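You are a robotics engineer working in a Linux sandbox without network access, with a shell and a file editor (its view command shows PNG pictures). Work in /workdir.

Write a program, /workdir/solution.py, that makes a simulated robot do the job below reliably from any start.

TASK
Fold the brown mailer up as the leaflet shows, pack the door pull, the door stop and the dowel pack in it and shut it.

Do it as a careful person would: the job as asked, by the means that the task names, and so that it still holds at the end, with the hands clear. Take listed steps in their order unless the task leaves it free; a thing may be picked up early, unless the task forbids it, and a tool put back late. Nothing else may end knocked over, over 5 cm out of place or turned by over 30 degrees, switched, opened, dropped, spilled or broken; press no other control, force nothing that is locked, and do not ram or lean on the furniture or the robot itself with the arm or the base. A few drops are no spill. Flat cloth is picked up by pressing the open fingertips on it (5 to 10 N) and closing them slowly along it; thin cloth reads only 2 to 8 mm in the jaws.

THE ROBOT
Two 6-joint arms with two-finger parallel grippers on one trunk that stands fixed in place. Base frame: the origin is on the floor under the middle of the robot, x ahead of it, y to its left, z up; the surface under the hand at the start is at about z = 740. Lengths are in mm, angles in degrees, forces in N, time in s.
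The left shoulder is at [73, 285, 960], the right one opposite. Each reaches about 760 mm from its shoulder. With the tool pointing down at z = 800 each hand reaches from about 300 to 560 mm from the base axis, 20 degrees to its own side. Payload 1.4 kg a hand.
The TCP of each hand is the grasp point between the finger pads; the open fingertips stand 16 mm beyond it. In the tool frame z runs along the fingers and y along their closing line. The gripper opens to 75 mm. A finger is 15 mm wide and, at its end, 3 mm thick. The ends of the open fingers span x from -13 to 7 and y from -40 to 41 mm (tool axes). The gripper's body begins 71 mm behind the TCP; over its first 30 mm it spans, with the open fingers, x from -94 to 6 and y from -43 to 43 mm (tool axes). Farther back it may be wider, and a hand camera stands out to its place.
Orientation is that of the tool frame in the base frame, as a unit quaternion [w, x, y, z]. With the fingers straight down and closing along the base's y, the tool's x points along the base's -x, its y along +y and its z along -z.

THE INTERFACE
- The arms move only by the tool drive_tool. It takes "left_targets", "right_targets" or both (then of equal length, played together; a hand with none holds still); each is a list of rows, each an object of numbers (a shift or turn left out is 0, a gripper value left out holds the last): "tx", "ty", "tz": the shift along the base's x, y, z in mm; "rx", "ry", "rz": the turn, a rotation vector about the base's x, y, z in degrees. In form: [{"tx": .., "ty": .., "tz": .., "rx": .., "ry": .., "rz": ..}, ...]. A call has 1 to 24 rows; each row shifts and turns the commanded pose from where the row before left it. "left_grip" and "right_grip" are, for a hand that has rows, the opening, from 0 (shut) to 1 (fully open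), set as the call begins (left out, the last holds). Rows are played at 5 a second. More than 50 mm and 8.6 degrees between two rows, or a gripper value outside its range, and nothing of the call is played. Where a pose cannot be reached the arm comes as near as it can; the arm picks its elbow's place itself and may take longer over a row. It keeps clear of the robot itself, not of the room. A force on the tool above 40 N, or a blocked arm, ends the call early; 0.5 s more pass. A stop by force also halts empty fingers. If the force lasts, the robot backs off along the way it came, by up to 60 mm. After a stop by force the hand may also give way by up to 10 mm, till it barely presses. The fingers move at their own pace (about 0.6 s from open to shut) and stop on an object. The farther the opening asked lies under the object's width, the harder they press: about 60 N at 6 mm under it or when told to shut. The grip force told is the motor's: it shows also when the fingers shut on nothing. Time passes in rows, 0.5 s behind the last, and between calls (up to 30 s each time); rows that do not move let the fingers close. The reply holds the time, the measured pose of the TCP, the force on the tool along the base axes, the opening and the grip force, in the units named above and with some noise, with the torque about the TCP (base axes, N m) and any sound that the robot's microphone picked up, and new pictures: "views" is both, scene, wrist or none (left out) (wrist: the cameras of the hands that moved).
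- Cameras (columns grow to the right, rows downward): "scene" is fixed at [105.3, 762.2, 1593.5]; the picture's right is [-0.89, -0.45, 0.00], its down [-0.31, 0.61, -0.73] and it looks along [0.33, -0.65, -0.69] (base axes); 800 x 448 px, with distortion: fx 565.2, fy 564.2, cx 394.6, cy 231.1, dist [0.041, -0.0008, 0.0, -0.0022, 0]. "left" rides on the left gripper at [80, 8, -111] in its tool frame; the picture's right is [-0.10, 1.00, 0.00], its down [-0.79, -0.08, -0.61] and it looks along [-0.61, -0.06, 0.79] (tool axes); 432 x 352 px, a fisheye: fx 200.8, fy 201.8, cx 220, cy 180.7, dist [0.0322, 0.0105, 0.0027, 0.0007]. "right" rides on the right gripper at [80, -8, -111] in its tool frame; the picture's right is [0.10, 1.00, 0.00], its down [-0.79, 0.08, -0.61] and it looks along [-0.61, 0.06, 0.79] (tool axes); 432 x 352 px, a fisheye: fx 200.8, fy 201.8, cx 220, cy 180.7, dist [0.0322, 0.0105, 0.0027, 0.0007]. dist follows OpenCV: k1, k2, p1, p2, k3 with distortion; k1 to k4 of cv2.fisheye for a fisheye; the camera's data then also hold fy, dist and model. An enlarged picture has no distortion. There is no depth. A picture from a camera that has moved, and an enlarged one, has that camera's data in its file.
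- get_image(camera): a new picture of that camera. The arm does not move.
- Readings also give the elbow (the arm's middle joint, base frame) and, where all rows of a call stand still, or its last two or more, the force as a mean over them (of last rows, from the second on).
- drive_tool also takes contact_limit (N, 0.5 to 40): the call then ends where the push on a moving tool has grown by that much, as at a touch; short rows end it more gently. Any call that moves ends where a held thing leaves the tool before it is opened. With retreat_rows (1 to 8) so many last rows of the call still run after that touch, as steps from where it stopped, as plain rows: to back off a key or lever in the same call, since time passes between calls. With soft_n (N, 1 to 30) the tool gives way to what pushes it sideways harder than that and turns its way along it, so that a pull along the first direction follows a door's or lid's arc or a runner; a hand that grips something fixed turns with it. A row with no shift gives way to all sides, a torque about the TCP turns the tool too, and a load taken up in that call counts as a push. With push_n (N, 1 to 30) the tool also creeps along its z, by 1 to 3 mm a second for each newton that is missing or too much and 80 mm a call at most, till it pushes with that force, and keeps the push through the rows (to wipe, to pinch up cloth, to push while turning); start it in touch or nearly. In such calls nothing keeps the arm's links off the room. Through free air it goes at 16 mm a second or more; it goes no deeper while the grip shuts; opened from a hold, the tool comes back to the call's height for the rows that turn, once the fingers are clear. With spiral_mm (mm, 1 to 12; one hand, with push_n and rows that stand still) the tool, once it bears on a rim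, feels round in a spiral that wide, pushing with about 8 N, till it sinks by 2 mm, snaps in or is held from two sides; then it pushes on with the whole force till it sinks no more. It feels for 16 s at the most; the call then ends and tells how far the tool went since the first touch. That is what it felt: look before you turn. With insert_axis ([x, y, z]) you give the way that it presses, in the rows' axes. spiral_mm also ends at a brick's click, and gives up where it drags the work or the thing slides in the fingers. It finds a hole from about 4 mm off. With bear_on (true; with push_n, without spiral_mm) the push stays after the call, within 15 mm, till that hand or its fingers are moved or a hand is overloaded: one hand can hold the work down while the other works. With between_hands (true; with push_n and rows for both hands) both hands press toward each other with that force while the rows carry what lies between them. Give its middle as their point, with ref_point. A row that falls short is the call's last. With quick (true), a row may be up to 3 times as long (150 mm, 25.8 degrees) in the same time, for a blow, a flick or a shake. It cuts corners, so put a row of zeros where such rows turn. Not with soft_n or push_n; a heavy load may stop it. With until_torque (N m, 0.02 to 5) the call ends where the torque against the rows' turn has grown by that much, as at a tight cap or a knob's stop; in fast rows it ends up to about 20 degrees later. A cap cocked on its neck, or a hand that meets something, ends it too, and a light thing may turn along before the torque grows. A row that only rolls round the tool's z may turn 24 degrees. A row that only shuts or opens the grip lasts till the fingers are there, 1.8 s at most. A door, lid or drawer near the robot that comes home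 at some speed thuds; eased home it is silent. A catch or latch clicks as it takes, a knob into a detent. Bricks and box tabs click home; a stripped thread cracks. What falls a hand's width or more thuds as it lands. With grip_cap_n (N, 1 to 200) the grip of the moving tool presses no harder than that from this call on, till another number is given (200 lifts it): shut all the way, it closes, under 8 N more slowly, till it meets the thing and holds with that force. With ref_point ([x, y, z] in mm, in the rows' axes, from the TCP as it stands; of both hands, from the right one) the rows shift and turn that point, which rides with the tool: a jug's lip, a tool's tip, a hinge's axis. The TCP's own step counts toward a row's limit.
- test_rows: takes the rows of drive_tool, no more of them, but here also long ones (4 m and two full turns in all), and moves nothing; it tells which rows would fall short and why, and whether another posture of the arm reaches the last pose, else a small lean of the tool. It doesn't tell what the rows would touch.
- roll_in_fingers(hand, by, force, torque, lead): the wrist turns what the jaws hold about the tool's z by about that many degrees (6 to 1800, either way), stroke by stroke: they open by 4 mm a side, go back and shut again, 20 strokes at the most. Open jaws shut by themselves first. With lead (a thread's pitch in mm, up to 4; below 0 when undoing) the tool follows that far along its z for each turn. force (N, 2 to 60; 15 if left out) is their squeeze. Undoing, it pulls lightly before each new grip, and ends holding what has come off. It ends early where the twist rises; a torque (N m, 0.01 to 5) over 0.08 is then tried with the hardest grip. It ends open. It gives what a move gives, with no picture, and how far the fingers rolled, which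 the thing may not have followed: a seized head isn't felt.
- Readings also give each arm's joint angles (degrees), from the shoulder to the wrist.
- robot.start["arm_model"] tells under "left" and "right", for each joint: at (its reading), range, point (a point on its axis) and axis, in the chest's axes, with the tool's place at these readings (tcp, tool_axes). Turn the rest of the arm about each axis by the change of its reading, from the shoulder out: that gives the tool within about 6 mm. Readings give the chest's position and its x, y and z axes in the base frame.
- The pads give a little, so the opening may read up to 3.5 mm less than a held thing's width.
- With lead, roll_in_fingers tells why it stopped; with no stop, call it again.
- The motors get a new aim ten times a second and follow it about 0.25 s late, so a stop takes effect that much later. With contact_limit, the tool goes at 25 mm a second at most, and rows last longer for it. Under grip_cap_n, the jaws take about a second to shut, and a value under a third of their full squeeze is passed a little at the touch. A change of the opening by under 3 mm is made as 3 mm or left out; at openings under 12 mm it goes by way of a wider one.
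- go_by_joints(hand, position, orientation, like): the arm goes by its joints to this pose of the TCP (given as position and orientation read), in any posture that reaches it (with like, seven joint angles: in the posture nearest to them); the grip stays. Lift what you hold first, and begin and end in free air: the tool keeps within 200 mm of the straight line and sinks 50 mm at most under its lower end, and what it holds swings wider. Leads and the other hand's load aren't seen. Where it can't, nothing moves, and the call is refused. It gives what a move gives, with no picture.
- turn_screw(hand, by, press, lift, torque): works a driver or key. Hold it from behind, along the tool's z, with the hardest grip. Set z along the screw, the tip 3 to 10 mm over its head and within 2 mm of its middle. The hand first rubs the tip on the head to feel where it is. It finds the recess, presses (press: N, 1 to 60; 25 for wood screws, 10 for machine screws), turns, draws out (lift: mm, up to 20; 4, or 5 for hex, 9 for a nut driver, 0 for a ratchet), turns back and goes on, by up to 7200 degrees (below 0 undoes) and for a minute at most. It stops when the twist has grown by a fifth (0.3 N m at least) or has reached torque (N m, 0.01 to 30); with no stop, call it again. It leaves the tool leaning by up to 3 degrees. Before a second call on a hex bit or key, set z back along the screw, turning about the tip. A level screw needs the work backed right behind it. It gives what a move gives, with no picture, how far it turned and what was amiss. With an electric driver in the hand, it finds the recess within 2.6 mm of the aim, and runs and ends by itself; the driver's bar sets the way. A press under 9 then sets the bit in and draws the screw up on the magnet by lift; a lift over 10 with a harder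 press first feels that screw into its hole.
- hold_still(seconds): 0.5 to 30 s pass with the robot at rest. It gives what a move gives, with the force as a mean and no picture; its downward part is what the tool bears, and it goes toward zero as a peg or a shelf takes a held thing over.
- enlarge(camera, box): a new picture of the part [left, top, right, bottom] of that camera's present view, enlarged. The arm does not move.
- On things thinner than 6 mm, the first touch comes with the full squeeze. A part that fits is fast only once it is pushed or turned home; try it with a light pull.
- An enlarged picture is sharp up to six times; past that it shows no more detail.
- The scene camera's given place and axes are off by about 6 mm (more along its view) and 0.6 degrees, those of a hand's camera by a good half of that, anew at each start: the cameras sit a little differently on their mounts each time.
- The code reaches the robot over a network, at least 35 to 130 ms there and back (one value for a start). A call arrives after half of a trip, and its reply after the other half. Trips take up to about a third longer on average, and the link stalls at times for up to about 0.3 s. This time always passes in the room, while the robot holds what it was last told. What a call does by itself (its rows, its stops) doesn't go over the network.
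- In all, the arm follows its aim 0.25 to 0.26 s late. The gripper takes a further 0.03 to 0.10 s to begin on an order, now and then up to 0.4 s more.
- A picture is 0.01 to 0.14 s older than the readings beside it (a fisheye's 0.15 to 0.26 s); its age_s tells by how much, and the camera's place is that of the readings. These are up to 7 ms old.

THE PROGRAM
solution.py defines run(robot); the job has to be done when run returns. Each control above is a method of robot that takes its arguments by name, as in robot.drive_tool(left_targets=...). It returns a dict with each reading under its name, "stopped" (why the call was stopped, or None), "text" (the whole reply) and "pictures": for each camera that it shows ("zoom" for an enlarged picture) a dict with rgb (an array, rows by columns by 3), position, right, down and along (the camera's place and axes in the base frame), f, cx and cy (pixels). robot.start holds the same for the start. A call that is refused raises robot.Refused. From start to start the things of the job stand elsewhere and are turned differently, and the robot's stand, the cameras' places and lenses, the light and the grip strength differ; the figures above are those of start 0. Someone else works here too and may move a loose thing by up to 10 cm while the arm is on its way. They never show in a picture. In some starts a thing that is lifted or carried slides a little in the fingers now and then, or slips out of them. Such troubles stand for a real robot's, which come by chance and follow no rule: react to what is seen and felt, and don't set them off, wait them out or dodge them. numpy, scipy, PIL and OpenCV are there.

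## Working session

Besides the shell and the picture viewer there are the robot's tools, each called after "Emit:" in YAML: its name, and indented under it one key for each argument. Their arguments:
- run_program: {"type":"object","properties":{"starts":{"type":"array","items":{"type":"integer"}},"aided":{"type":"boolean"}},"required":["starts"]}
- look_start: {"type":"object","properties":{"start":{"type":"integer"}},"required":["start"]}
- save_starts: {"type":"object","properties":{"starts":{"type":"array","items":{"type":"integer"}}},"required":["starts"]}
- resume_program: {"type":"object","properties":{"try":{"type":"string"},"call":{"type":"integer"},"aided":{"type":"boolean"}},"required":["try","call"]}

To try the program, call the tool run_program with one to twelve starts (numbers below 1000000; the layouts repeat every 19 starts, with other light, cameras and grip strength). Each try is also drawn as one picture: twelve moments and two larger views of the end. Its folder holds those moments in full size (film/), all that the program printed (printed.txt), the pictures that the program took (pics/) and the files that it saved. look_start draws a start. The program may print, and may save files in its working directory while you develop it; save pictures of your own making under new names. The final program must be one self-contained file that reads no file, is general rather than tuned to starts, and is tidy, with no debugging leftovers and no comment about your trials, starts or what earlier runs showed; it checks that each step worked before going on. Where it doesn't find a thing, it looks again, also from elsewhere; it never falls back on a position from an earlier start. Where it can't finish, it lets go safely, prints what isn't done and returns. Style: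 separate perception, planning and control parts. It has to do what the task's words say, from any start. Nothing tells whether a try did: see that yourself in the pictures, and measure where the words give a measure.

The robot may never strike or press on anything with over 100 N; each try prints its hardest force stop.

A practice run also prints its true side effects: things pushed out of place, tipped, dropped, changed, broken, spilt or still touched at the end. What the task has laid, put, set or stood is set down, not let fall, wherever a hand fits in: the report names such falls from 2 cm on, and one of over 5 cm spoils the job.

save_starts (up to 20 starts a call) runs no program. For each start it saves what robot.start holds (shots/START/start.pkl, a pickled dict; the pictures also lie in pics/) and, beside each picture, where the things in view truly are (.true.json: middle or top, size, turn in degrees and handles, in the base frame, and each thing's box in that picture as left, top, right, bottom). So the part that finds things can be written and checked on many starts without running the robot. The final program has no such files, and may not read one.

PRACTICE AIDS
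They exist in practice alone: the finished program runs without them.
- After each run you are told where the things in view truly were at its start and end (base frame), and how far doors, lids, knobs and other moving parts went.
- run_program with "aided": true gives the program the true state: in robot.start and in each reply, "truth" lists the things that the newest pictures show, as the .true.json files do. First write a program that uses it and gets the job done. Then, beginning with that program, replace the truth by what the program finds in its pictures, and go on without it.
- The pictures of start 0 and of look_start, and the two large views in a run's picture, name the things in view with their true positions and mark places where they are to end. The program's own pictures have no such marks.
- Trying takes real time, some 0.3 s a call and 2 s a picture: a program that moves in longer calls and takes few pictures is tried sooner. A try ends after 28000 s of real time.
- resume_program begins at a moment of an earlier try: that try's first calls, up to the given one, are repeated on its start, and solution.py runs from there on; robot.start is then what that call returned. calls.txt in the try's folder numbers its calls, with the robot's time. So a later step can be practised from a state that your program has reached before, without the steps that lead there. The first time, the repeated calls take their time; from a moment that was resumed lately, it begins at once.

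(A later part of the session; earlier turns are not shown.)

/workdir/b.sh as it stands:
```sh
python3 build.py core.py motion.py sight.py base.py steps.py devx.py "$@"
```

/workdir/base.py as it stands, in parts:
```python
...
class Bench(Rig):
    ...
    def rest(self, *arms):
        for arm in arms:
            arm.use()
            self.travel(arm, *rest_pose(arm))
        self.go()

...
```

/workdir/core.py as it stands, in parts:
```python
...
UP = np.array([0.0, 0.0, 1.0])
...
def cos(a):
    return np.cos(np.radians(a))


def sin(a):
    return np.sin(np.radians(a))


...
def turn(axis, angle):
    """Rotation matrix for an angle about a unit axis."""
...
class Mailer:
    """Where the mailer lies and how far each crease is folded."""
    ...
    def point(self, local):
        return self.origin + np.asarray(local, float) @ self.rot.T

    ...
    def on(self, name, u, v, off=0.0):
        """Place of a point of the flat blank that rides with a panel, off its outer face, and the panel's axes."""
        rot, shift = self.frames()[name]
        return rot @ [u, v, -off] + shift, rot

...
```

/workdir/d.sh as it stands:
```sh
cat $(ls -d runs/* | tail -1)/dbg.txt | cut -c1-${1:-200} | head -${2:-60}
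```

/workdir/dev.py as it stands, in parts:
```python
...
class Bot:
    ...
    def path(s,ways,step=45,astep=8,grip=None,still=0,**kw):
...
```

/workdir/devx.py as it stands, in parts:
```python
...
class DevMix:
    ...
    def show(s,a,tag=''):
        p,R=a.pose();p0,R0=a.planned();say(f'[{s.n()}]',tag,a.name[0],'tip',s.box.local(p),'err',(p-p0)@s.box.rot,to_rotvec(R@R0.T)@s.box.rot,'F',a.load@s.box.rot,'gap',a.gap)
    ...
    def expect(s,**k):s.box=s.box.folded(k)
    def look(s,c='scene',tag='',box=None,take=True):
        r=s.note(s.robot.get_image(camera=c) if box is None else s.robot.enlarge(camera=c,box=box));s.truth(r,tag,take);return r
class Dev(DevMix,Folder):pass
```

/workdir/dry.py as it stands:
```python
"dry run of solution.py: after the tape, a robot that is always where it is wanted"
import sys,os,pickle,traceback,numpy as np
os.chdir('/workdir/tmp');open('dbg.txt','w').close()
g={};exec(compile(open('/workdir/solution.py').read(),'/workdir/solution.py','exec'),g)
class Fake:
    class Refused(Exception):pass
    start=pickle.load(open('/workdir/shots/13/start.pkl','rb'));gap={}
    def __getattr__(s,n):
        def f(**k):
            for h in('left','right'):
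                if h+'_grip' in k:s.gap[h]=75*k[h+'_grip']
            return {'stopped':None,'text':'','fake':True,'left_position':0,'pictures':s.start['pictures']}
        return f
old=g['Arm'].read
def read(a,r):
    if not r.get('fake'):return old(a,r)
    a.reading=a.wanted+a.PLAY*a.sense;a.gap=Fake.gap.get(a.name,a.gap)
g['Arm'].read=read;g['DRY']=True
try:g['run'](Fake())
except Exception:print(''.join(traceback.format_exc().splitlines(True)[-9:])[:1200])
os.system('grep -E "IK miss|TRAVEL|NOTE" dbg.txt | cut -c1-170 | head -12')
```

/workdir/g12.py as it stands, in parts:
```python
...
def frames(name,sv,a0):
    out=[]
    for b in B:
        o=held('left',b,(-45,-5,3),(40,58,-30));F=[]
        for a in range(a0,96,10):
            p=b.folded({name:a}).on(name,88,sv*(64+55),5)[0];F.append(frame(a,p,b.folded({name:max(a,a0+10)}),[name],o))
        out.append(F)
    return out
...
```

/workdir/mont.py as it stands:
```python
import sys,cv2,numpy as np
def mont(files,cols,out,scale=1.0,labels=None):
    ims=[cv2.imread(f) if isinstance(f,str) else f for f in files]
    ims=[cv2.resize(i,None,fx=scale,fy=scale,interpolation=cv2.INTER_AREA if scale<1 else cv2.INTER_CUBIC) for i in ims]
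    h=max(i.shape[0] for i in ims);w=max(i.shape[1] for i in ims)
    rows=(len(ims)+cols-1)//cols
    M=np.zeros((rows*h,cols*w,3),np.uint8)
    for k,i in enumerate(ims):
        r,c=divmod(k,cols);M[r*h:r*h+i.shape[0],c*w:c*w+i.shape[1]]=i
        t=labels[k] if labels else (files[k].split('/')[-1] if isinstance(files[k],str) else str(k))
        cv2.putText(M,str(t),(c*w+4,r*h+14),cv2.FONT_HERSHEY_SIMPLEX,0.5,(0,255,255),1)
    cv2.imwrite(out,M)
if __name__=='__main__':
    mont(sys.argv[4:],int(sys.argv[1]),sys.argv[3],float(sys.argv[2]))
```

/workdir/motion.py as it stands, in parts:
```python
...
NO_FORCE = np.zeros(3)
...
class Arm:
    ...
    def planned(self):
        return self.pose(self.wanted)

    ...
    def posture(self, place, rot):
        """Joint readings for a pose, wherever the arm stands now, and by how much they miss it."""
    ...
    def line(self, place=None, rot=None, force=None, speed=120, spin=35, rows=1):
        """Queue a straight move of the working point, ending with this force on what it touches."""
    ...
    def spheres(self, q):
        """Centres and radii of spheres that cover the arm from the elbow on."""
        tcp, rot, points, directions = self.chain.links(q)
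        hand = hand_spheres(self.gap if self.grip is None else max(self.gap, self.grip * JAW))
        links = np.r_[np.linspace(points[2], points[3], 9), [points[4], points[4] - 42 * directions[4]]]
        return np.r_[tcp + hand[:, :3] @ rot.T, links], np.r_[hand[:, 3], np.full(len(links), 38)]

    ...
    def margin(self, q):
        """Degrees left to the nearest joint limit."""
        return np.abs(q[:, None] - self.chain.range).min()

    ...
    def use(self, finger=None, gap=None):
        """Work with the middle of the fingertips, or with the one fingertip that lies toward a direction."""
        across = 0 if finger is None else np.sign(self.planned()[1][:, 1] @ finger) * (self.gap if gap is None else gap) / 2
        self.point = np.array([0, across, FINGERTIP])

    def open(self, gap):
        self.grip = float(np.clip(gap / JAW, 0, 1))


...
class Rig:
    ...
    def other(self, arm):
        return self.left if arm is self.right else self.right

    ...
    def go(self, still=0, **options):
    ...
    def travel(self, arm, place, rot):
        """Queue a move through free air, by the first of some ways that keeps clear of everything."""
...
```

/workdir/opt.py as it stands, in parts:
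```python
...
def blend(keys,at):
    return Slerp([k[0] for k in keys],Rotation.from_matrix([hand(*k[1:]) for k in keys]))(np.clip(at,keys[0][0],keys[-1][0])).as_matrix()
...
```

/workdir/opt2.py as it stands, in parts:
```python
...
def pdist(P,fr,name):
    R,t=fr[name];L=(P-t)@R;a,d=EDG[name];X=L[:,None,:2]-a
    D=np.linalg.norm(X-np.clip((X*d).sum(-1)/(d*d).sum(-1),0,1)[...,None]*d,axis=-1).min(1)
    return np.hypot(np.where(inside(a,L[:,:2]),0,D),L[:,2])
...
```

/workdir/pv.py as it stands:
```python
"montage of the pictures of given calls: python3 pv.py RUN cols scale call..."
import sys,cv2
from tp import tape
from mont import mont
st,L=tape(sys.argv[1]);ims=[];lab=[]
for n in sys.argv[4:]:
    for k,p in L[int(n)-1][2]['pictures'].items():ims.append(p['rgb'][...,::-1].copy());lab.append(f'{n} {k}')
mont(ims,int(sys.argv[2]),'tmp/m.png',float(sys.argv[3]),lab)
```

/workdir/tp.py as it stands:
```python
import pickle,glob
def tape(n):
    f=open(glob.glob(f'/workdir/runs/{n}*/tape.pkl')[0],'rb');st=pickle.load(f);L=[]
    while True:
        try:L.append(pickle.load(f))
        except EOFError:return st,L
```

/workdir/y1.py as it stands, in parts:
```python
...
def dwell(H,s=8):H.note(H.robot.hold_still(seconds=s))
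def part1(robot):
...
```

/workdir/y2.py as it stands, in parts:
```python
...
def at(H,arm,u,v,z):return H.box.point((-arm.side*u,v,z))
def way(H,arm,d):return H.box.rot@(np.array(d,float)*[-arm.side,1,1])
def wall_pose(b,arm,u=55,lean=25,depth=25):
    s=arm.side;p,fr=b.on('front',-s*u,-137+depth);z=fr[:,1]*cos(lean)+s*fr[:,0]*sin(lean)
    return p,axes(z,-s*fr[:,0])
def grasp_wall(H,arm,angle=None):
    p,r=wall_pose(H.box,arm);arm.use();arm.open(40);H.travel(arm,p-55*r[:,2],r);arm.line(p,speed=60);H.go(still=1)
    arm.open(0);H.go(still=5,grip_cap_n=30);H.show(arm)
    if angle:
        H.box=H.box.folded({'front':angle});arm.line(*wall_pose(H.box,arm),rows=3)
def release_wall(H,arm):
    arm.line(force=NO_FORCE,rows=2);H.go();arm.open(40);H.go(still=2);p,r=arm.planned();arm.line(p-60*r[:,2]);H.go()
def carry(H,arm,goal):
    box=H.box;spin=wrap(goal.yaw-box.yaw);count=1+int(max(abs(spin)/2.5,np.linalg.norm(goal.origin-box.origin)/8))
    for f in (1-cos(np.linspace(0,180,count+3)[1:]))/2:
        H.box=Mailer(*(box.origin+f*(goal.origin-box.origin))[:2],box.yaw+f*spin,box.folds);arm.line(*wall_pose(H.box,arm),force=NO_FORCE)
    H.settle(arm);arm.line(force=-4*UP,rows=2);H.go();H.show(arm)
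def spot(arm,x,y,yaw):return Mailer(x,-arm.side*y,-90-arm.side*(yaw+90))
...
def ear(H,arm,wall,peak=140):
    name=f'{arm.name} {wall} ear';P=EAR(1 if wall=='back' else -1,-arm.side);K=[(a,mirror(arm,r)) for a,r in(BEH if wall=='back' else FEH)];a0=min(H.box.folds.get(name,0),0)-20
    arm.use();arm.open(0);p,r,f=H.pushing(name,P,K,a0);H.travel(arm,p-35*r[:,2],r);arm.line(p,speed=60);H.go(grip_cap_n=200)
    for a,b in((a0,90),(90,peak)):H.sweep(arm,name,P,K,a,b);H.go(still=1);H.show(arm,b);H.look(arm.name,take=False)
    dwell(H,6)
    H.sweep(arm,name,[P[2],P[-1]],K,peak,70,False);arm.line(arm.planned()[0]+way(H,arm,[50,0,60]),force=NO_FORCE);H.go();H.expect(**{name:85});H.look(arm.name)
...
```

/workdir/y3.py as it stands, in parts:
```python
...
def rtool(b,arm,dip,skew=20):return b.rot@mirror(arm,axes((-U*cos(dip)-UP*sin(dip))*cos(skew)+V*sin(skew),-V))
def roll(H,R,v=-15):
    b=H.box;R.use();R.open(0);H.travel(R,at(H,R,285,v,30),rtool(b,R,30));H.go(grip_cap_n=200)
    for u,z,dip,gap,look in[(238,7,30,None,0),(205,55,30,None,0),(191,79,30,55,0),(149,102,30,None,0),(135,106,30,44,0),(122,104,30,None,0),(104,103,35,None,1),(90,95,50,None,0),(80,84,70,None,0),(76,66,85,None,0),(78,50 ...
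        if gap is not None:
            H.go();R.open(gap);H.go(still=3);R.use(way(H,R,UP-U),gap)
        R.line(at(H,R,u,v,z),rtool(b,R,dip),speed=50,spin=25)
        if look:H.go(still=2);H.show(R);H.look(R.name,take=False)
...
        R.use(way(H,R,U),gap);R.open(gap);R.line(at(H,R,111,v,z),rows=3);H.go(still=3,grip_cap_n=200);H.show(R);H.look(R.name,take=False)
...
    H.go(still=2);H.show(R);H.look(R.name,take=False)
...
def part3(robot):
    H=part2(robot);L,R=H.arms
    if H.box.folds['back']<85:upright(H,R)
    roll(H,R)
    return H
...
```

```bash
cd /workdir && sh d.sh 170 130 | sed 's/Lbe.*Rbe/Rbe/'
```

```text
--- live after call 215
[215]  TRUTH 423 -0 z743 yaw -90.5 tilt 1 front=84 Rbe=86 Rfe=86 Rinner=25 Rtop=1
[218]  r tip [106.1  14.6  40.4] err [-0.4 -8.  -6.6] [-1.5 -0.2  0.5] F [-2.2  2.9  1.8] gap 2.8
[219]  TRUTH 421 2 z742 yaw -90.5 tilt 0 back=86 front=85 Rbe=88 Rfe=86 Rinner=25 Rtop=1
[223]  TRUTH 421 2 z742 yaw -90.5 tilt 0 front=86 Rbe=86 Rfe=86 Rinner=25 Rtop=1
[229]  r tip [103.  -16.8 107.4] err [-1.  -1.8  4.4] [0.6 1.  0.4] F [ 1.7 -0.8  0.4] gap 43.7
[230]  TRUTH 421 3 z742 yaw -89.5 tilt 0 front=86 Rbe=88 Rfe=88 Rinner=42 Router=79 Rtop=7
[231]  r tip [ 73.2 -12.9  54.4] err [-4.8  2.1  4.4] [1.  1.3 0.2] F [ 2.4 -2.7  1.3] gap 43.7
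[232]  TRUTH 421 3 z742 yaw -89.5 tilt 0 back=86 front=86 Rbe=90 Rfe=90 Rinner=118 Router=89 Rtop=12
[233]  r tip [109.9 -12.7  45.3] err [-1.1  2.3  3.3] [0.9 0.4 0.1] F [ 2.2 -2.3  3.4] gap 29.8
[234]  TRUTH 421 3 z742 yaw -89.5 tilt 0 back=86 front=86 Rbe=90 Rfe=90 Rinner=135 Router=90 Rtop=10
[235]  r tip [105.9 -12.   45. ] err [-5.1  3.   9. ] [1.3 1.  0.7] F [-2.   2.1  4.7] gap 11.2
[236]  TRUTH 421 5 z742 yaw -89.5 tilt 0 back=86 front=86 Rbe=90 Rfe=90 Rinner=127 Router=90 Rtop=45
[237]  r tip [107.3 -12.   44.5] err [-3.7  3.   8.5] [1.3 0.7 1.4] F [-1.9  0.9  2.1] gap 8.2
[238]  TRUTH 421 5 z742 yaw -89.5 tilt 0 back=86 front=86 Rbe=90 Rfe=90 Rinner=123 Router=90 Rtop=56
[239]  r tip [104.  -11.5  44.4] err [-7.   3.5  8.4] [1.3 1.6 1.2] F [-0.9  1.6  0.3] gap 18.4
[240]  TRUTH 421 5 z742 yaw -89.5 tilt 0 back=86 front=86 Rbe=90 Rfe=90 Rinner=118 Router=90 Rtop=44
[242]  r tip [107.9 -13.5  17.9] err [-3.1  1.6  1.9] [0.6 0.5 1.2] F [-1.8 -0.   5.3] gap 8.2
[243]  TRUTH 421 4 z742 yaw -90.5 tilt 0 back=86 front=86 Rbe=90 Rfe=90 Rinner=122 Router=90 Rtop=57
[244]  r tip [107.6 -15.3  16.3] err [-3.4 -0.3  0.3] [0.1 0.5 1.3] F [-1.6 -0.5 16.3] gap 8.2
[245]  TRUTH 421 4 z742 yaw -90.5 tilt 0 back=86 front=86 Rbe=90 Rfe=90 Rinner=122 Router=90 Rtop=58
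[247]  r tip [106.5 -14.   14.3] err [-4.5  1.1 -1.7] [0.3 0.9 1.3] F [-0.2 -0.8  1.7] gap 25.3
[248]  TRUTH 421 4 z742 yaw -90.5 tilt 0 back=86 front=86 Rbe=90 Rfe=90 Rinner=120 Router=90 Rtop=50
```

```bash
cd /workdir
python3 - <<'E'
s=open('y3.py').read()
i=s.index("    for gap,z in((30");j=s.index("def part3")
s=s[:i]+'''    for gap,z in((30,40),(9,30)):
        R.use(way(H,R,U),gap);R.open(gap);R.line(at(H,R,111,v,z),rows=3);H.go(still=3,grip_cap_n=200);H.show(R);H.look(R.name,take=False)
    o=H.other(R);release_wall(H,o);H.rest(o)
    R.open(0);H.go(still=2,grip_cap_n=10)
    for t in np.linspace(0,35,8)[1:]:
        p0,r0=R.planned();R.use(way(H,R,-U),50*sin(t)+9*cos(t)-3*sin(t));R.line(at(H,R,100,v,30),rtool(b,R,90+t),-6*UP,spin=25,speed=200)
    H.go(still=2);H.show(R);H.look(R.name,take=False)
    for F in(14,22,30):
        R.line(force=-F*UP,rows=3);H.go(still=3);H.show(R);H.look(R.name,take=False)
    R.line(force=NO_FORCE,rows=4);H.go()
    R.open(55);H.go(still=4);H.show(R);H.look(R.name,take=False)
'''+s[j:]
open('y3.py','w').write(s)
E
sh b.sh y1.py y2.py y3.py 059_start13:215 && time python3 dry.py
```

```text
real	0m11.340s
user	0m10.421s
sys	0m0.344s
```

Emit:
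resume_program:
  try: "059_start13"
  call: 215
  aided: true

```text
start 13: the program crashed; ended at 573 s after 23 calls; force stops 0; side effects: fittings right side is still touched; fittings right inner is still touched; picture: runs/062_start13/film.png
truly, at the start (base frame, mm): brown mailer middle [391.0, -43.0, 741.0], turned -131.0 degrees; door pull middle [493.0, 400.0, 748.0], turned -93.0 degrees; brown mailer inside top [394.0, -46.0, 743.0], turned -131.0 degrees; door stop middle [296.0, -409.0, 748.0], turned -58.0 degrees; dowel pack middle [652.0, -384.0, 748.0], turned -60.0 degrees; brown mailer front wall middle [315.0, 23.0, 741.0], turned to 0.0 degrees (shut 90.0, open 0.0); brown mailer right front ear middle [228.0, -78.0, 741.0], turned to -0.0 degrees (shut 90.0, open 0.0); brown mailer right wall top middle [268.0, -182.0, 741.0], turned to 0.0 degrees (shut 90.0, open 0.0); brown mailer right outer wall middle [295.0, -152.0, 741.0], turned to 0.0 degrees (shut 90.0, open 0.0); brown mailer right inner wall middle [242.0, -211.0, 741.0], turned to 0.0 degrees (shut 90.0, open 0.0); brown mailer left front ear middle [405.0, 123.0, 741.0], turned to -0.0 degrees (shut 90.0, open 0.0); brown mailer right back ear middle [377.0, -209.0, 741.0], turned to 0.0 degrees (shut 90.0, open 0.0); brown mailer left outer wall middle [486.0, 66.0, 741.0], turned to 0.0 degrees (shut 90.0, open 0.0); brown mailer back wall middle [466.0, -109.0, 741.0], turned to -0.0 degrees (shut 90.0, open 0.0); brown mailer right lid wing middle [458.0, -268.0, 741.0], turned to 0.0 degrees (shut 90.0, open 0.0); brown mailer left wall top middle [513.0, 96.0, 741.0], turned to 0.0 degrees (shut 90.0, open 0.0)
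truly, at the end (base frame, mm): brown mailer middle [422.0, 6.0, 743.0], turned -89.0 degrees; door pull middle [493.0, 400.0, 748.0], turned -93.0 degrees; brown mailer inside top [426.0, 6.0, 745.0], turned -89.0 degrees; door stop middle [296.0, -409.0, 748.0], turned -58.0 degrees; dowel pack middle [652.0, -384.0, 748.0], turned -60.0 degrees; brown mailer right inner wall middle [423.0, -97.0, 782.0], turned to 121.7 degrees (shut 90.0, open 0.0); brown mailer right wall top middle [423.0, -100.0, 816.0], turned to 57.8 degrees (shut 90.0, open 0.0); brown mailer right outer wall middle [423.0, -103.0, 778.0], turned to 90.4 degrees (shut 90.0, open 0.0); brown mailer right front ear middle [385.0, -100.0, 779.0], turned to 90.0 degrees (shut 90.0, open 0.0); brown mailer left front ear middle [383.0, 111.0, 782.0], turned to 86.5 degrees (shut 90.0, open 0.0); brown mailer right back ear middle [461.0, -99.0, 779.0], turned to 89.9 degrees (shut 90.0, open 0.0); brown mailer front wall middle [355.0, 4.0, 779.0], turned to 85.7 degrees (shut 90.0, open 0.0); brown mailer left back ear middle [458.0, 112.0, 782.0], turned to 86.5 degrees (shut 90.0, open 0.0); brown mailer left outer wall middle [420.0, 151.0, 745.0], turned to 0.0 degrees (shut 90.0, open 0.0); brown mailer right lid wing middle [496.0, -120.0, 877.0], turned to -0.0 degrees (shut 90.0, open 0.0); brown mailer back wall middle [488.0, 6.0, 780.0], turned to 86.0 degrees (shut 90.0, open 0.0)
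truly, parts that move: brown mailer front wall turns from 90 (shut) to 0 (open) degrees: 0 at the start, 0 to 85.7 on the way, 85.7 at the end; brown mailer right front ear turns from 90 (shut) to 0 (open) degrees: -0 at the start, -0 to 90 on the way, 90 at the end; brown mailer right wall top turns from 90 (shut) to 0 (open) degrees: 0 at the start, 0 to 57.8 on the way, 57.8 at the end; brown mailer right outer wall turns from 90 (shut) to 0 (open) degrees: 0 at the start, 0 to 90.4 on the way, 90.4 at the end; brown mailer right inner wall turns from 90 (shut) to 0 (open) degrees: 0 at the start, 0 to 135.5 on the way, 121.7 at the end; brown mailer left front ear turns from 90 (shut) to 0 (open) degrees: -0 at the start, -0 to 86.5 on the way, 86.5 at the end; brown mailer right back ear turns from 90 (shut) to 0 (open) degrees: 0 at the start, 0 to 90 on the way, 89.9 at the end; brown mailer left outer wall turns from 90 (shut) to 0 (open) degrees: 0 at the start, 0 to 0.3 on the way, 0 at the end
Traceback (most recent call last):
  File "solution.py", line 1039, in run
    def run(robot): _run(Tape(robot))
                    ~~~~^^^^^^^^^^^^^
  File "solution.py", line 1014, in run
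    def run(robot):part3(robot)
                   ~~~~~^^^^^^^
  File "solution.py", line 1012, in part3
    roll(H,R)
    ~~~~^^^^^
  File "solution.py", line 1000, in roll
    o=H.other(R);release_wall(H,o);H.rest(o)
                 ~~~~~~~~~~~~^^^^^
  File "solution.py", line 944, in release_wall
    arm.line(force=NO_FORCE,rows=2);H.go();arm.open(40);H.go(still=2);p,r=arm.planned();arm.line(p-60*r[:,2]);H.go()
                                                        ~~~~^^^^^^^^^
  File "solution.py", line 423, in go
    raise Setback('a move was cut short')
<run_path>.Setback: a move was cut short
```

```bash
cd /workdir && sh d.sh 170 130 | sed 's/Lbe.*Rbe/Rbe/' | tail -18
```

```text
--- live after call 215
[215]  TRUTH 423 -0 z743 yaw -90.5 tilt 1 front=84 Rbe=86 Rfe=86 Rinner=25 Rtop=1
[218]  r tip [106.2  15.2  41. ] err [-0.3 -7.4 -6. ] [-1.5 -0.   0.4] F [-2.1  2.9  1.9] gap 2.8
[219]  TRUTH 421 2 z742 yaw -90.5 tilt 0 back=86 front=85 Rbe=88 Rfe=86 Rinner=25 Rtop=1
[223]  TRUTH 421 2 z742 yaw -90.5 tilt 0 front=85 Rbe=86 Rfe=86 Rinner=25 Rtop=1
[229]  r tip [103.4 -17.2 106.6] err [-0.6 -2.2  3.6] [0.2 1.  0.6] F [ 0.7 -1.5  0.1] gap 43.7
[230]  TRUTH 420 3 z742 yaw -90.5 tilt 0 front=86 Rbe=88 Rfe=88 Rinner=41 Router=80 Rtop=7
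[231]  r tip [ 72.8 -12.3  55.1] err [-5.2  2.7  5.1] [1.1 1.2 0. ] F [ 0.7 -1.8  2.5] gap 43.7
[232]  TRUTH 420 3 z742 yaw -90.5 tilt 0 back=86 front=86 Rbe=90 Rfe=90 Rinner=117 Router=90 Rtop=12
[233]  r tip [109.8 -12.2  44.2] err [-1.2  2.9  4.2] [0.6 0.4 0. ] F [ 1.4 -1.5  2.6] gap 29.8
[234]  TRUTH 420 3 z742 yaw -90.5 tilt 0 back=86 front=86 Rbe=90 Rfe=90 Rinner=136 Router=90 Rtop=10
[235]  r tip [106.4 -11.4  41.8] err [-4.6  3.7 11.8] [0.8 0.8 0.7] F [-0.1 -1.1 10. ] gap 10.4
[236]  TRUTH 420 5 z742 yaw -89.5 tilt 0 back=86 front=86 Rbe=90 Rfe=90 Rinner=125 Router=90 Rtop=50
   STOP stopped in row 3 (right hand): the held thing left the tool; the commanded pose is now the measured one ['stopped in row 3 (right hand): the held thing left the t
```

```bash
cd /workdir && python3 - <<'E'
from tp import *
import os,re,collections
seen=collections.Counter();ex={}
for d in sorted(glob.glob('runs/*/tape.pkl')):
    n=d.split('/')[1][:3]
    if os.path.getsize(d)>2.5e8 and n!='062':continue
    try:st,T=tape(n)
    except Exception as e:continue
    for nm,k,r in T:
        if isinstance(r,str):key='REFUSED '+r[:200]
        else:
            L=[l for l in r['text'].split('\n') if not re.match(r'^(t|left_[a-z_ ]+|right_[a-z_ ]+|chest \w+|(left|right) joints allow.*):',l) and l.strip() and nm!='get_image' and nm!='enlarge']
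            key=' | '.join(L)
        if key:
            kk=re.sub(r'-?\d+(\.\d+)?','#',key);seen[kk]+=1;ex[kk]=(n,key,None if isinstance(r,str) else r['stopped'])
for k,c in seen.most_common(14):print(c,str(ex[k])[:520])
E
du -sh runs; df -h /workdir | tail -1
```

```text
4 ('037', 'the left forearm leant on something, up to 8 N', None)
4 ('053', "right hand out of reach, approached as far as the arm can: row 3 (row 3: the arm would meet the robot's body; short by 7.0 mm and 0.0 degrees)", None)
1 ('024', 'right hand out of reach, approached as far as the arm can: row 16 (row 16: the arm would meet the other arm; short by 6.0 mm and 1.0 degrees)', None)
1 ('038', "left hand out of reach, approached as far as the arm can: row 24 (row 24: the arm would meet the robot's body; short by 25.0 mm and 5.0 degrees)", None)
1 ('062', 'stopped in row 3 (right hand): the held thing left the tool; the commanded pose is now the measured one', 'stopped in row 3 (right hand): the held thing left the tool; the commanded pose is now the measured one')
1.5G	runs
/dev/vda        252G  3.0G   79G   4% /
```

```bash
cd /workdir && python3 - <<'E'
s=open('y3.py').read()
s=s.replace("R.use(way(H,R,U),gap);R.open(gap);R.line(at(H,R,111,v,z),rows=3);H.go(still=3,grip_cap_n=200)","R.use(way(H,R,U),gap);R.open(gap*(gap>10));R.line(at(H,R,111,v,z),rows=3);H.go(still=5,grip_cap_n=200)")
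open('y3.py','w').write(s)
E
sh b.sh y1.py y2.py y3.py 059_start13:215
```

```text
(no output)
```

Emit:
resume_program:
  try: "059_start13"
  call: 215
  aided: true

```text
start 13: the program ran to its end; ended at 593 s after 37 calls; force stops 0; side effects: fittings right side is still touched; fittings right inner is still touched; picture: runs/063_start13/film.png
truly, at the start (base frame, mm): brown mailer middle [391.0, -43.0, 741.0], turned -131.0 degrees; door pull middle [493.0, 400.0, 748.0], turned -93.0 degrees; brown mailer inside top [394.0, -46.0, 743.0], turned -131.0 degrees; door stop middle [296.0, -409.0, 748.0], turned -58.0 degrees; dowel pack middle [652.0, -384.0, 748.0], turned -60.0 degrees; brown mailer front wall middle [315.0, 23.0, 741.0], turned to 0.0 degrees (shut 90.0, open 0.0); brown mailer right front ear middle [228.0, -78.0, 741.0], turned to -0.0 degrees (shut 90.0, open 0.0); brown mailer right wall top middle [268.0, -182.0, 741.0], turned to 0.0 degrees (shut 90.0, open 0.0); brown mailer right outer wall middle [295.0, -152.0, 741.0], turned to 0.0 degrees (shut 90.0, open 0.0); brown mailer right inner wall middle [242.0, -211.0, 741.0], turned to 0.0 degrees (shut 90.0, open 0.0); brown mailer left front ear middle [405.0, 123.0, 741.0], turned to -0.0 degrees (shut 90.0, open 0.0); brown mailer right back ear middle [377.0, -209.0, 741.0], turned to 0.0 degrees (shut 90.0, open 0.0); brown mailer left outer wall middle [486.0, 66.0, 741.0], turned to 0.0 degrees (shut 90.0, open 0.0); brown mailer back wall middle [466.0, -109.0, 741.0], turned to -0.0 degrees (shut 90.0, open 0.0); brown mailer right lid wing middle [458.0, -268.0, 741.0], turned to 0.0 degrees (shut 90.0, open 0.0); brown mailer left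 wall top middle [513.0, 96.0, 741.0], turned to 0.0 degrees (shut 90.0, open 0.0)
truly, at the end (base frame, mm): brown mailer middle [423.0, 0.0, 741.0], turned -89.0 degrees; door pull middle [493.0, 400.0, 748.0], turned -93.0 degrees; brown mailer inside top [427.0, 1.0, 743.0], turned -89.0 degrees; door stop middle [296.0, -409.0, 748.0], turned -58.0 degrees; dowel pack middle [652.0, -384.0, 748.0], turned -60.0 degrees; brown mailer right inner wall middle [425.0, -91.0, 786.0], turned to 113.1 degrees (shut 90.0, open 0.0); brown mailer right front ear middle [387.0, -105.0, 779.0], turned to 89.5 degrees (shut 90.0, open 0.0); brown mailer right outer wall middle [425.0, -108.0, 778.0], turned to 89.1 degrees (shut 90.0, open 0.0); brown mailer right wall top middle [425.0, -106.0, 817.0], turned to 46.8 degrees (shut 90.0, open 0.0); brown mailer right back ear middle [463.0, -104.0, 779.0], turned to 89.5 degrees (shut 90.0, open 0.0); brown mailer front wall middle [356.0, -1.0, 778.0], turned to 85.3 degrees (shut 90.0, open 0.0); brown mailer back wall middle [490.0, 2.0, 778.0], turned to 86.0 degrees (shut 90.0, open 0.0); brown mailer right lid wing middle [499.0, -123.0, 877.0], turned to -0.0 degrees (shut 90.0, open 0.0); brown mailer lid middle [497.0, 2.0, 877.0], turned to 0.2 degrees (shut 90.0, open 0.0); brown mailer left front ear middle [383.0, 106.0, 779.0], turned to 86.3 degrees (shut 90.0, open 0.0); brown mailer left back ear middle [459.0, 108.0, 779.0], turned to 86.4 degrees (shut 90.0, open 0.0)
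truly, parts that move: brown mailer front wall turns from 90 (shut) to 0 (open) degrees: 0 at the start, 0 to 85.7 on the way, 85.3 at the end; brown mailer right front ear turns from 90 (shut) to 0 (open) degrees: -0 at the start, -0 to 90 on the way, 89.5 at the end; brown mailer right wall top turns from 90 (shut) to 0 (open) degrees: 0 at the start, 0 to 60.5 on the way, 46.8 at the end; brown mailer right outer wall turns from 90 (shut) to 0 (open) degrees: 0 at the start, 0 to 90.5 on the way, 89.1 at the end; brown mailer right inner wall turns from 90 (shut) to 0 (open) degrees: 0 at the start, 0 to 135.8 on the way, 113.1 at the end; brown mailer left front ear turns from 90 (shut) to 0 (open) degrees: -0 at the start, -0 to 86.5 on the way, 86.3 at the end; brown mailer right back ear turns from 90 (shut) to 0 (open) degrees: 0 at the start, 0 to 90 on the way, 89.5 at the end; brown mailer left outer wall turns from 90 (shut) to 0 (open) degrees: 0 at the start, 0 to 0.3 on the way, 0.3 at the end
```

```bash
cd /workdir && sh d.sh 170 130 | sed 's/Lbe.*Rbe/Rbe/' | tail -16
```

```text
[231]  r tip [ 72.4 -12.6  54.6] err [-5.6  2.4  4.6] [1.  1.3 0.3] F [ 2.1 -2.6  2.4] gap 43.7
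[232]  TRUTH 420 3 z742 yaw -90.5 tilt 0 back=86 front=86 Rbe=90 Rfe=90 Rinner=117 Router=89 Rtop=12
[233]  r tip [109.6 -12.2  44. ] err [-1.4  2.8  4. ] [0.8 0.4 0. ] F [ 2.1 -2.3  2.3] gap 29.8
[234]  TRUTH 420 3 z742 yaw -90.5 tilt 0 back=86 front=86 Rbe=90 Rfe=90 Rinner=136 Router=90 Rtop=9
[235]  r tip [107.4 -11.6  39. ] err [-3.6  3.5  9. ] [0.8 0.4 1. ] F [-0.5 -0.6  7. ] gap 8.6
[236]  TRUTH 420 4 z742 yaw -89.5 tilt 0 back=86 front=86 Rbe=90 Rfe=90 Rinner=125 Router=90 Rtop=54
[242]  r tip [74.9 -5.8 29. ] err [-25.1   9.3  -1. ] [ 1.7  6.9 -0.6] F [ 2.  -0.2  8.4] gap 26.1
[243]  TRUTH 427 24 z742 yaw -91.5 tilt 0 back=86 front=86 Rbe=90 Rfe=90 Rinner=119 Router=90 Rtop=60
[244]  r tip [73.9 -5.7 27.2] err [-26.1   9.4  -2.8] [ 1.8  6.2 -0.7] F [ 1.5 -0.9 15. ] gap 26.8
[245]  TRUTH 427 24 z741 yaw -91.5 tilt 0 back=86 front=86 Rbe=90 Rfe=90 Rinner=119 Router=90 Rtop=60
[246]  r tip [73.  -6.3 26. ] err [-27.    8.7  -4. ] [ 1.8  6.5 -0.8] F [-1.2 -0.9 21.9] gap 26.9
[247]  TRUTH 427 24 z741 yaw -91.5 tilt 0 back=86 front=86 Rbe=90 Rfe=90 Rinner=119 Router=90 Rtop=60
[248]  r tip [75.2 -9.  18.7] err [-24.8   6.  -11.3] [ 1.2  6.1 -0.8] F [ 0.7  0.4 26.5] gap 30.1
[249]  TRUTH 427 24 z741 yaw -91.5 tilt 0 back=86 front=86 Rbe=90 Rfe=90 Rinner=119 Router=90 Rtop=60
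[251]  r tip [ 92.6 -11.4  27.1] err [-7.4  3.6 -2.9] [ 1.   1.3 -0.4] F [-1.7  1.1  0.4] gap 54.6
[252]  TRUTH 422 -0 z741 yaw -89.5 tilt 0 back=86 front=85 Rbe=90 Rfe=90 Rinner=113 Router=89 Rtop=47
```

```bash
cd /workdir
cat > y4.py <<'E'
def tipped(H,arm,angle):
    p,r=wall_pose(H.box,arm);edge=H.box.point((-arm.side*108,0,0));R=turn(H.box.rot@V,-arm.side*angle)
    return edge+R@(p-edge),R@r
def roll2(H,R,v=-15):
    o=H.other(R);b=H.box;R.use();R.open(0);H.travel(R,at(H,R,290,v,25),rtool(b,R,30));H.go(grip_cap_n=200)
    o.line(*tipped(H,o,5),2*UP,rows=5);R.line(at(H,R,280,v,8),speed=40);H.go(still=2);H.show(o);H.look(R.name,take=False)
    R.line(at(H,R,238,v,7),speed=50);H.go();H.show(R);H.look(R.name,take=False)
    o.line(*tipped(H,o,0),-4*UP,rows=6)
    for u,z,dip,gap,look in[(205,55,30,None,1),(191,79,30,55,0),(149,102,30,None,0),(135,106,30,44,0),(122,104,30,None,0),(104,103,35,None,1),(90,95,50,None,1),(80,84,70,None,1),(76,66,85,None,1),(78,50,90,None,1)]:
        if gap is not None:
            H.go();R.open(gap);H.go(still=3);R.use(way(H,R,UP-U),gap)
        R.line(at(H,R,u,v,z),rtool(b,R,dip),speed=50,spin=25)
        if look:H.go(still=2);H.show(R);H.look(R.name,take=False)
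    for gap,z in((30,40),(9,30)):
        R.use(way(H,R,U),gap);R.open(gap*(gap>10));R.line(at(H,R,111,v,z),rows=3);H.go(still=5,grip_cap_n=200);H.show(R);H.look(R.name,take=False)
    H.go() if 0 else dwell(H,3);H.look(R.name,take=False)
    R.open(25);H.go(still=4);H.show(R);H.look(R.name,take=False)
def run(robot):
    H=part1(robot);L,R=H.arms
    H.rest(R);grasp_wall(H,L);carry(H,L,Mailer(420,0,-90))
    a,o=R,L;H.expect(front=87);carry(H,o,spot(a,440,20,-88));H.look(a.name)
    ear(H,a,'front');carry(H,o,spot(a,425,0,-106));H.look(a.name);ear(H,a,'back');carry(H,o,spot(a,425,0,-90));H.look(a.name)
    roll2(H,R)
E
sh b.sh y1.py y2.py y3.py y4.py 059_start13:111 && python3 dry.py
```

```text
    roll2(H,R)
    ~~~~~^^^^^
  File "/workdir/solution.py", line 1026, in roll2
    H.go();R.open(gap);H.go(still=3);R.use(way(H,R,UP-U),gap)
    ~~~~^^
  File "/workdir/solution.py", line 404, in go
    count = max(1, max(len(arm.queue) for arm in arms)) + still
                   ~~~^^^^^^^^^^^^^^^^^^^^^^^^^^^^^^^^
ValueError: max() iterable argument is empty
```

Emit:
resume_program:
  try: "059_start13"
  call: 111
  aided: true

```text
start 13: the program crashed; ended at 390 s after 39 calls; force stops 0; side effects: fittings front is still touched; fittings right inner is still touched; picture: runs/064_start13/film.png
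truly, at the start (base frame, mm): brown mailer middle [391.0, -43.0, 741.0], turned -131.0 degrees; door pull middle [493.0, 400.0, 748.0], turned -93.0 degrees; brown mailer inside top [394.0, -46.0, 743.0], turned -131.0 degrees; door stop middle [296.0, -409.0, 748.0], turned -58.0 degrees; dowel pack middle [652.0, -384.0, 748.0], turned -60.0 degrees; brown mailer front wall middle [315.0, 23.0, 741.0], turned to 0.0 degrees (shut 90.0, open 0.0); brown mailer right front ear middle [228.0, -78.0, 741.0], turned to -0.0 degrees (shut 90.0, open 0.0); brown mailer right wall top middle [268.0, -182.0, 741.0], turned to 0.0 degrees (shut 90.0, open 0.0); brown mailer right outer wall middle [295.0, -152.0, 741.0], turned to 0.0 degrees (shut 90.0, open 0.0); brown mailer right inner wall middle [242.0, -211.0, 741.0], turned to 0.0 degrees (shut 90.0, open 0.0); brown mailer left front ear middle [405.0, 123.0, 741.0], turned to -0.0 degrees (shut 90.0, open 0.0); brown mailer right back ear middle [377.0, -209.0, 741.0], turned to 0.0 degrees (shut 90.0, open 0.0); brown mailer left outer wall middle [486.0, 66.0, 741.0], turned to 0.0 degrees (shut 90.0, open 0.0); brown mailer back wall middle [466.0, -109.0, 741.0], turned to -0.0 degrees (shut 90.0, open 0.0); brown mailer right lid wing middle [458.0, -268.0, 741.0], turned to 0.0 degrees (shut 90.0, open 0.0); brown mailer left wall top middle [513.0, 96.0, 741.0], turned to 0.0 degrees (shut 90.0, open 0.0)
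truly, at the end (base frame, mm): brown mailer middle [426.0, 2.0, 742.0], turned -90.0 degrees; door pull middle [493.0, 400.0, 748.0], turned -93.0 degrees; brown mailer inside top [430.0, 2.0, 743.0], turned -90.0 degrees; door stop middle [296.0, -409.0, 748.0], turned -58.0 degrees; dowel pack middle [652.0, -384.0, 748.0], turned -60.0 degrees; brown mailer right inner wall middle [425.0, -206.0, 796.0], turned to 11.4 degrees (shut 90.0, open 0.0); brown mailer right wall top middle [425.0, -178.0, 769.0], turned to 12.4 degrees (shut 90.0, open 0.0); brown mailer front wall middle [359.0, 2.0, 778.0], turned to 86.4 degrees (shut 90.0, open 0.0); brown mailer left front ear middle [359.0, 136.0, 777.0], turned to -0.7 degrees (shut 90.0, open 0.0); brown mailer right outer wall middle [425.0, -141.0, 755.0], turned to 20.3 degrees (shut 90.0, open 0.0); brown mailer right front ear middle [388.0, -107.0, 779.0], turned to 82.5 degrees (shut 90.0, open 0.0); brown mailer left outer wall middle [426.0, 147.0, 742.0], turned to 0.6 degrees (shut 90.0, open 0.0); brown mailer right back ear middle [480.0, -123.0, 782.0], turned to 46.0 degrees (shut 90.0, open 0.0); brown mailer left wall top middle [426.0, 187.0, 743.0], turned to 1.2 degrees (shut 90.0, open 0.0); brown mailer back wall middle [500.0, 2.0, 777.0], turned to 72.6 degrees (shut 90.0, open 0.0); brown mailer left back ear middle [509.0, 134.0, 773.0], turned to -17.5 degrees (shut 90.0, open 0.0)
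truly, parts that move: brown mailer front wall turns from 90 (shut) to 0 (open) degrees: 0 at the start, 0 to 141.3 on the way, 86.4 at the end; brown mailer right front ear turns from 90 (shut) to 0 (open) degrees: -0 at the start, -13 to 140.6 on the way, 82.5 at the end; brown mailer right wall top turns from 90 (shut) to 0 (open) degrees: 0 at the start, 0 to 12.4 on the way, 12.4 at the end; brown mailer right outer wall turns from 90 (shut) to 0 (open) degrees: 0 at the start, 0 to 20.3 on the way, 20.3 at the end; brown mailer right inner wall turns from 90 (shut) to 0 (open) degrees: 0 at the start, 0 to 11.4 on the way, 11.4 at the end; brown mailer left front ear turns from 90 (shut) to 0 (open) degrees: -0 at the start, -13 to -0 on the way, -0.7 at the end; brown mailer right back ear turns from 90 (shut) to 0 (open) degrees: 0 at the start, -39.2 to 58.9 on the way, 46 at the end; brown mailer left outer wall turns from 90 (shut) to 0 (open) degrees: 0 at the start, 0 to 2.2 on the way, 0.6 at the end
Traceback (most recent call last):
  File "solution.py", line 1063, in run
    def run(robot): _run(Tape(robot))
                    ~~~~^^^^^^^^^^^^^
  File "solution.py", line 1038, in run
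    roll2(H,R)
    ~~~~~^^^^^
  File "solution.py", line 1026, in roll2
    H.go();R.open(gap);H.go(still=3);R.use(way(H,R,UP-U),gap)
    ~~~~^^
  File "solution.py", line 404, in go
    count = max(1, max(len(arm.queue) for arm in arms)) + still
                   ~~~^^^^^^^^^^^^^^^^^^^^^^^^^^^^^^^^
ValueError: max() iterable argument is empty
```

```bash
cd /workdir && sh d.sh 170 130 | sed 's/Lbe.*Rbe/Rbe/' | tail -32
```

```text
--- live after call 111
[111]  l tip [-56.8 -70.7  47.8] err [-1.8 -1.  -1.4] [-0.   0.3  0.1] F [-0.  -0.3 -0.5] gap 2.8
[114]  l tip [-56.  -66.5  48.9] err [-1.  -0.  -0.5] [-0.4  0.3 -0. ] F [ 1.1  1.4 -1.6] gap 2.8
[115]  TRUTH 439 18 z743 yaw -88.5 tilt 2 back=86 front=85 Lbe=-18 Lfe=-1 Rfe=-1
[117] 90 r tip [111.  -31.1  45.3] err [-0.  -1.1 -1.7] [-0.  -0.3 -0.1] F [ 1.8 -2.4  0.7] gap 0.0
[118]  TRUTH 441 22 z743 yaw -87.5 tilt 1 back=86 front=86 Lfe=-1 Rbe=-18 Rfe=84
[119] 140 r tip [ 68.7 -38.4  31.3] err [-1.8 -5.3 -2.1] [-1.1  0.1  0.3] F [ 1.5 -1.4  0.6] gap 0.0
[120]  TRUTH 435 24 z743 yaw -87.5 tilt 1 back=86 front=88 Lfe=-1 Rbe=-18 Rfe=140
[123]  TRUTH 435 24 z743 yaw -87.5 tilt 1 back=86 front=88 Lfe=-1 Rbe=-18 Rfe=82
[127]  l tip [-55.7 -65.6  50. ] err [-0.8  0.2  0.5] [-0.2  0.1 -0.2] F [-0.9  0.5 -1.1] gap 2.8
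[128]  TRUTH 425 -1 z744 yaw -106.5 tilt 2 back=85 front=85 Lfe=-1 Rbe=-18 Rfe=82
[131] 90 r tip [119.2  35.1  44.6] err [ 8.2  4.6 -2.7] [-0.1 -0.6 -2.3] F [ 4.2  1.2 -2.6] gap 0.0
[132]  TRUTH 427 10 z747 yaw -102.5 tilt 2 back=87 front=91 Lfe=-1 Rbe=59 Rfe=82 Rwing=1
[133] 140 r tip [94.6 52.5 31.4] err [24.1 19.1 -2.3] [ 1.8 -1.7 -6.6] F [10.1 -0.2  1.1] gap 0.0
[134]  TRUTH 439 36 z742 yaw -95.5 tilt 0 back=92 front=90 Lfe=-1 Rbe=57 Rfe=82 Rwing=10
[137]  TRUTH 428 5 z745 yaw -105.5 tilt 2 back=89 front=87 Lfe=-1 Louter=2 Rbe=42 Rfe=82
[142]  l tip [-55.2 -69.   48.6] err [-0.2 -2.4 -0.8] [-0.5  0.2 -0. ] F [-0.2 -1.1 -0.6] gap 2.8
[143]  TRUTH 422 -4 z747 yaw -90.5 tilt 3 back=88 front=87 Lfe=-1 Louter=2 Rbe=42 Rfe=82
[145]  l tip [-62.4 -64.   55. ] err [-2.9  2.7  1.2] [0.5 0.6 0.5] F [ 1.4  2.1 -0.7] gap 2.8
[146]  TRUTH 425 -1 z756 yaw -90.5 tilt 5 back=87 front=86 Lbe=-18 Lfe=-1 Louter=2 Ltop=2
[147]  r tip [235.5 -19.6   5.6] err [-2.6 -4.6 -1.4] [-0.5  0.3  0.5] F [ 1.3  1.9 -1. ] gap 0.0
[148]  TRUTH 425 -1 z756 yaw -90.5 tilt 6 back=87 front=86 Rbe=42 Rfe=82
[149]  r tip [204.9 -16.5  51.4] err [-0.1 -1.5 -3.6] [-0.  -0.5 -0.2] F [ 3.4  1.8 -2.7] gap 0.0
[150]  TRUTH 425 1 z742 yaw -90.5 tilt 0 back=73 front=86 Rbe=46 Rfe=82 Rinner=11 Router=20 Rtop=12
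```

```bash
cd /workdir && cat g15.py g16.py | head -50; python3 pv.py 064 3 1.0 128 132 134
```

```text
from opt2 import *
from scipy.spatial.transform import Slerp
L,R=ARM['left'],ARM['right']
FH={26:axes(slope(68,44),U),90:axes(slope(62,50),U),145:axes(slope(55,56),(1,-.6,0))}
FF=[]
for x,y in((375,-60),(430,-20)):
  for a in(90,110,125,145):
    b=Mailer(x,y,-128,{"back":86,'front':a});L.gap=0;q,e=L.posture(b.on('front',-45,-118,5)[0],b.rot@FH[90 if a<120 else 145])
    FF.append((b,frame(0,None,b,['front','back'],L.spheres(q),skip=['base','right outer','right top','right inner'])))
def f(x,why=False):
    S=[]
    for i,(b,F) in enumerate(FF):
        if i%4==0:q,e=R.posture(b.point((x[0],x[1],3)),b.rot@hand(*x[2:]))
        s=slack(R,q,F,0,True);S.append(min(s[0],margin(R,q)-8-e,14))
        if why:print(s,round(margin(R,q)))
    return min(S)+.1*x[3]-.03*abs(x[0]-10)
o=search(f,[-10,10,100,45,-110],[70,45,220,85,110],n=150,m=300)
print(o);f(o[0][1],True)
from opt2 import *
import sys
R=ARM['right'];wall=sys.argv[1];name=f'right {wall} ear';s=1 if wall=='back' else -1
FF=[]
X,Y,A=map(float,sys.argv[2:5])
for x,yaw,w in((X-5,A-2,72),(X+5,A+2,88)):
    F=[]
    for a,u,v,o in((-30,148,104,6),(10,148,104,6),(50,148,104,6),(90,143,106,6),(118,148,99,4),(143,153,93,3)):
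        b=Mailer(x,Y,yaw,{'front':87,'back':w,'right inner':30,'right front ear':86,'left front ear':86,'left back ear':86,name:a})
        p,fr=b.on(name,u,s*v,o);f=frame(a,p,b,[name,'right front ear'][:1+(s>0)],wall_holder(b));f['n']=fr[:,2];F.append(f)
    FF.append(F)
K0={'back':[[(-30,192,33,30),(60,160,42,40),(143,130,52,40)]],'front':[[(-30,150,42,-20),(60,170,42,-20),(143,185,45,10)]]}[wall]
for k in K0:
    sc,K=tune2(R,FF,k,n=220,step=9);print(wall,sc,K)
    S=score2(R,FF[:1],K,verbose=True)
L=ARM['left'];p,fr=b.on('front',-55,-112);q,e=L.posture(p,axes(fr[:,1]*cos(25)+fr[:,0]*sin(25),-fr[:,0]));print('holder',q,margin(L,q),e)
```

View /workdir/tmp/m.png

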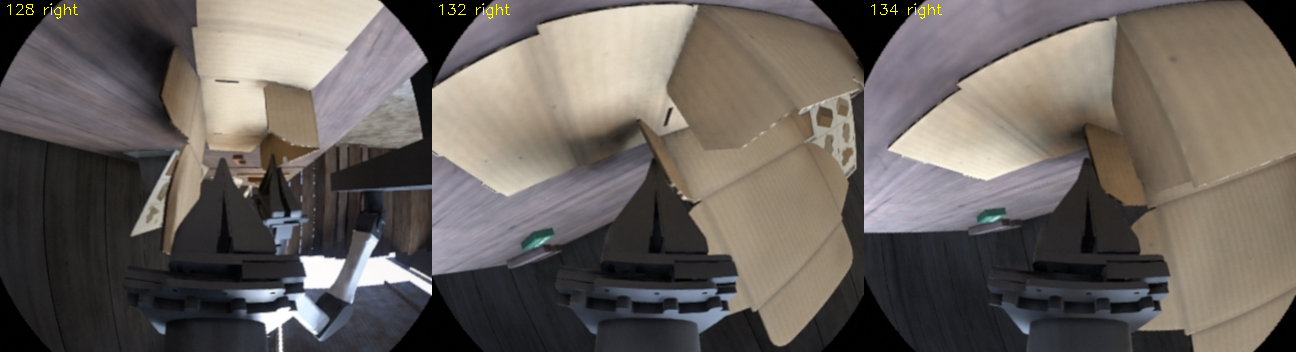

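```bash
cd /workdir && cat > g18.py <<'E'
from opt2 import *
R=ARM['right'];name='right back ear'
K=[(-30,200,30,36),(60,145,41,50),(143,115,50,30)]
for w in (72,79,86):
  print('wall',w)
  for a,u,v,o in((-30,150,102,6),(10,150,102,6),(50,148,104,6),(70,145,106,6),(90,141,108,6),(118,148,99,4),(143,153,93,3)):
    b=Mailer(425,0,-106,{'front':87,'back':w,'right front ear':84,'left front ear':86,'left back ear':86,name:a})
    p,fr=b.on(name,u,v,o);q,e=R.posture(p,b.rot@blend(K,a));R.gap=0;P,r=R.spheres(q);h=np.linalg.norm(P-p,axis=1);F=b.frames()
    out=[]
    for n in('front','right front ear','right wing','lid','right outer'):
        d=pdist(P,F,n)-r-1.5;i=d.argmin();out.append(f'{n} {d[i]:.0f}@{h[i]:.0f}')
    print(' ',a,*out,'marg',round(margin(R,q)))
E
python3 g18.py
```

```text
wall 72
  -30 front 165@5 right front ear 106@5 right wing 9@110 lid 54@16 right outer 40@5 marg 28
  10 front 139@5 right front ear 82@5 right wing 4@122 lid 56@6 right outer 32@5 marg 36
  50 front 98@162 right front ear 52@5 right wing 12@95 lid 52@6 right outer 42@5 marg 21
  70 front 69@162 right front ear 40@22 right wing 17@95 lid 47@6 right outer 46@5 marg 19
  90 front 50@162 right front ear 33@36 right wing 19@95 lid 40@16 right outer 48@5 marg 21
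  118 front 28@162 right front ear 20@36 right wing 29@95 lid 36@95 right outer 44@5 marg 26
  143 front 17@162 right front ear 20@162 right wing 26@95 lid 26@95 right outer 48@5 marg 34
wall 79
  -30 front 162@5 right front ear 103@5 right wing 21@110 lid 55@6 right outer 40@5 marg 28
  10 front 135@5 right front ear 78@5 right wing 5@122 lid 56@6 right outer 32@5 marg 36
  50 front 96@91 right front ear 47@5 right wing 4@95 lid 52@6 right outer 39@5 marg 19
  70 front 70@162 right front ear 34@22 right wing 8@95 lid 46@16 right outer 43@5 marg 17
  90 front 51@162 right front ear 27@36 right wing 9@95 lid 38@16 right outer 45@5 marg 20
  118 front 31@162 right front ear 14@36 right wing 19@95 lid 27@95 right outer 41@5 marg 25
  143 front 20@162 right front ear 19@91 right wing 15@95 lid 16@95 right outer 46@5 marg 33
wall 86
  -30 front 158@5 right front ear 99@5 right wing 31@101 lid 55@6 right outer 41@5 marg 28
  10 front 131@5 right front ear 74@5 right wing 12@110 lid 56@6 right outer 32@5 marg 36
  50 front 91@91 right front ear 43@5 right wing -1@122 lid 51@6 right outer 37@5 marg 18
  70 front 71@162 right front ear 29@22 right wing -2@95 lid 45@16 right outer 39@5 marg 16
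  90 front 53@162 right front ear 21@36 right wing -1@95 lid 32@122 right outer 41@5 marg 19
  118 front 33@162 right front ear 8@36 right wing 7@122 lid 16@122 right outer 37@5 marg 24
  143 front 23@162 right front ear 15@91 right wing 4@95 lid 5@95 right outer 44@5 marg 32
```

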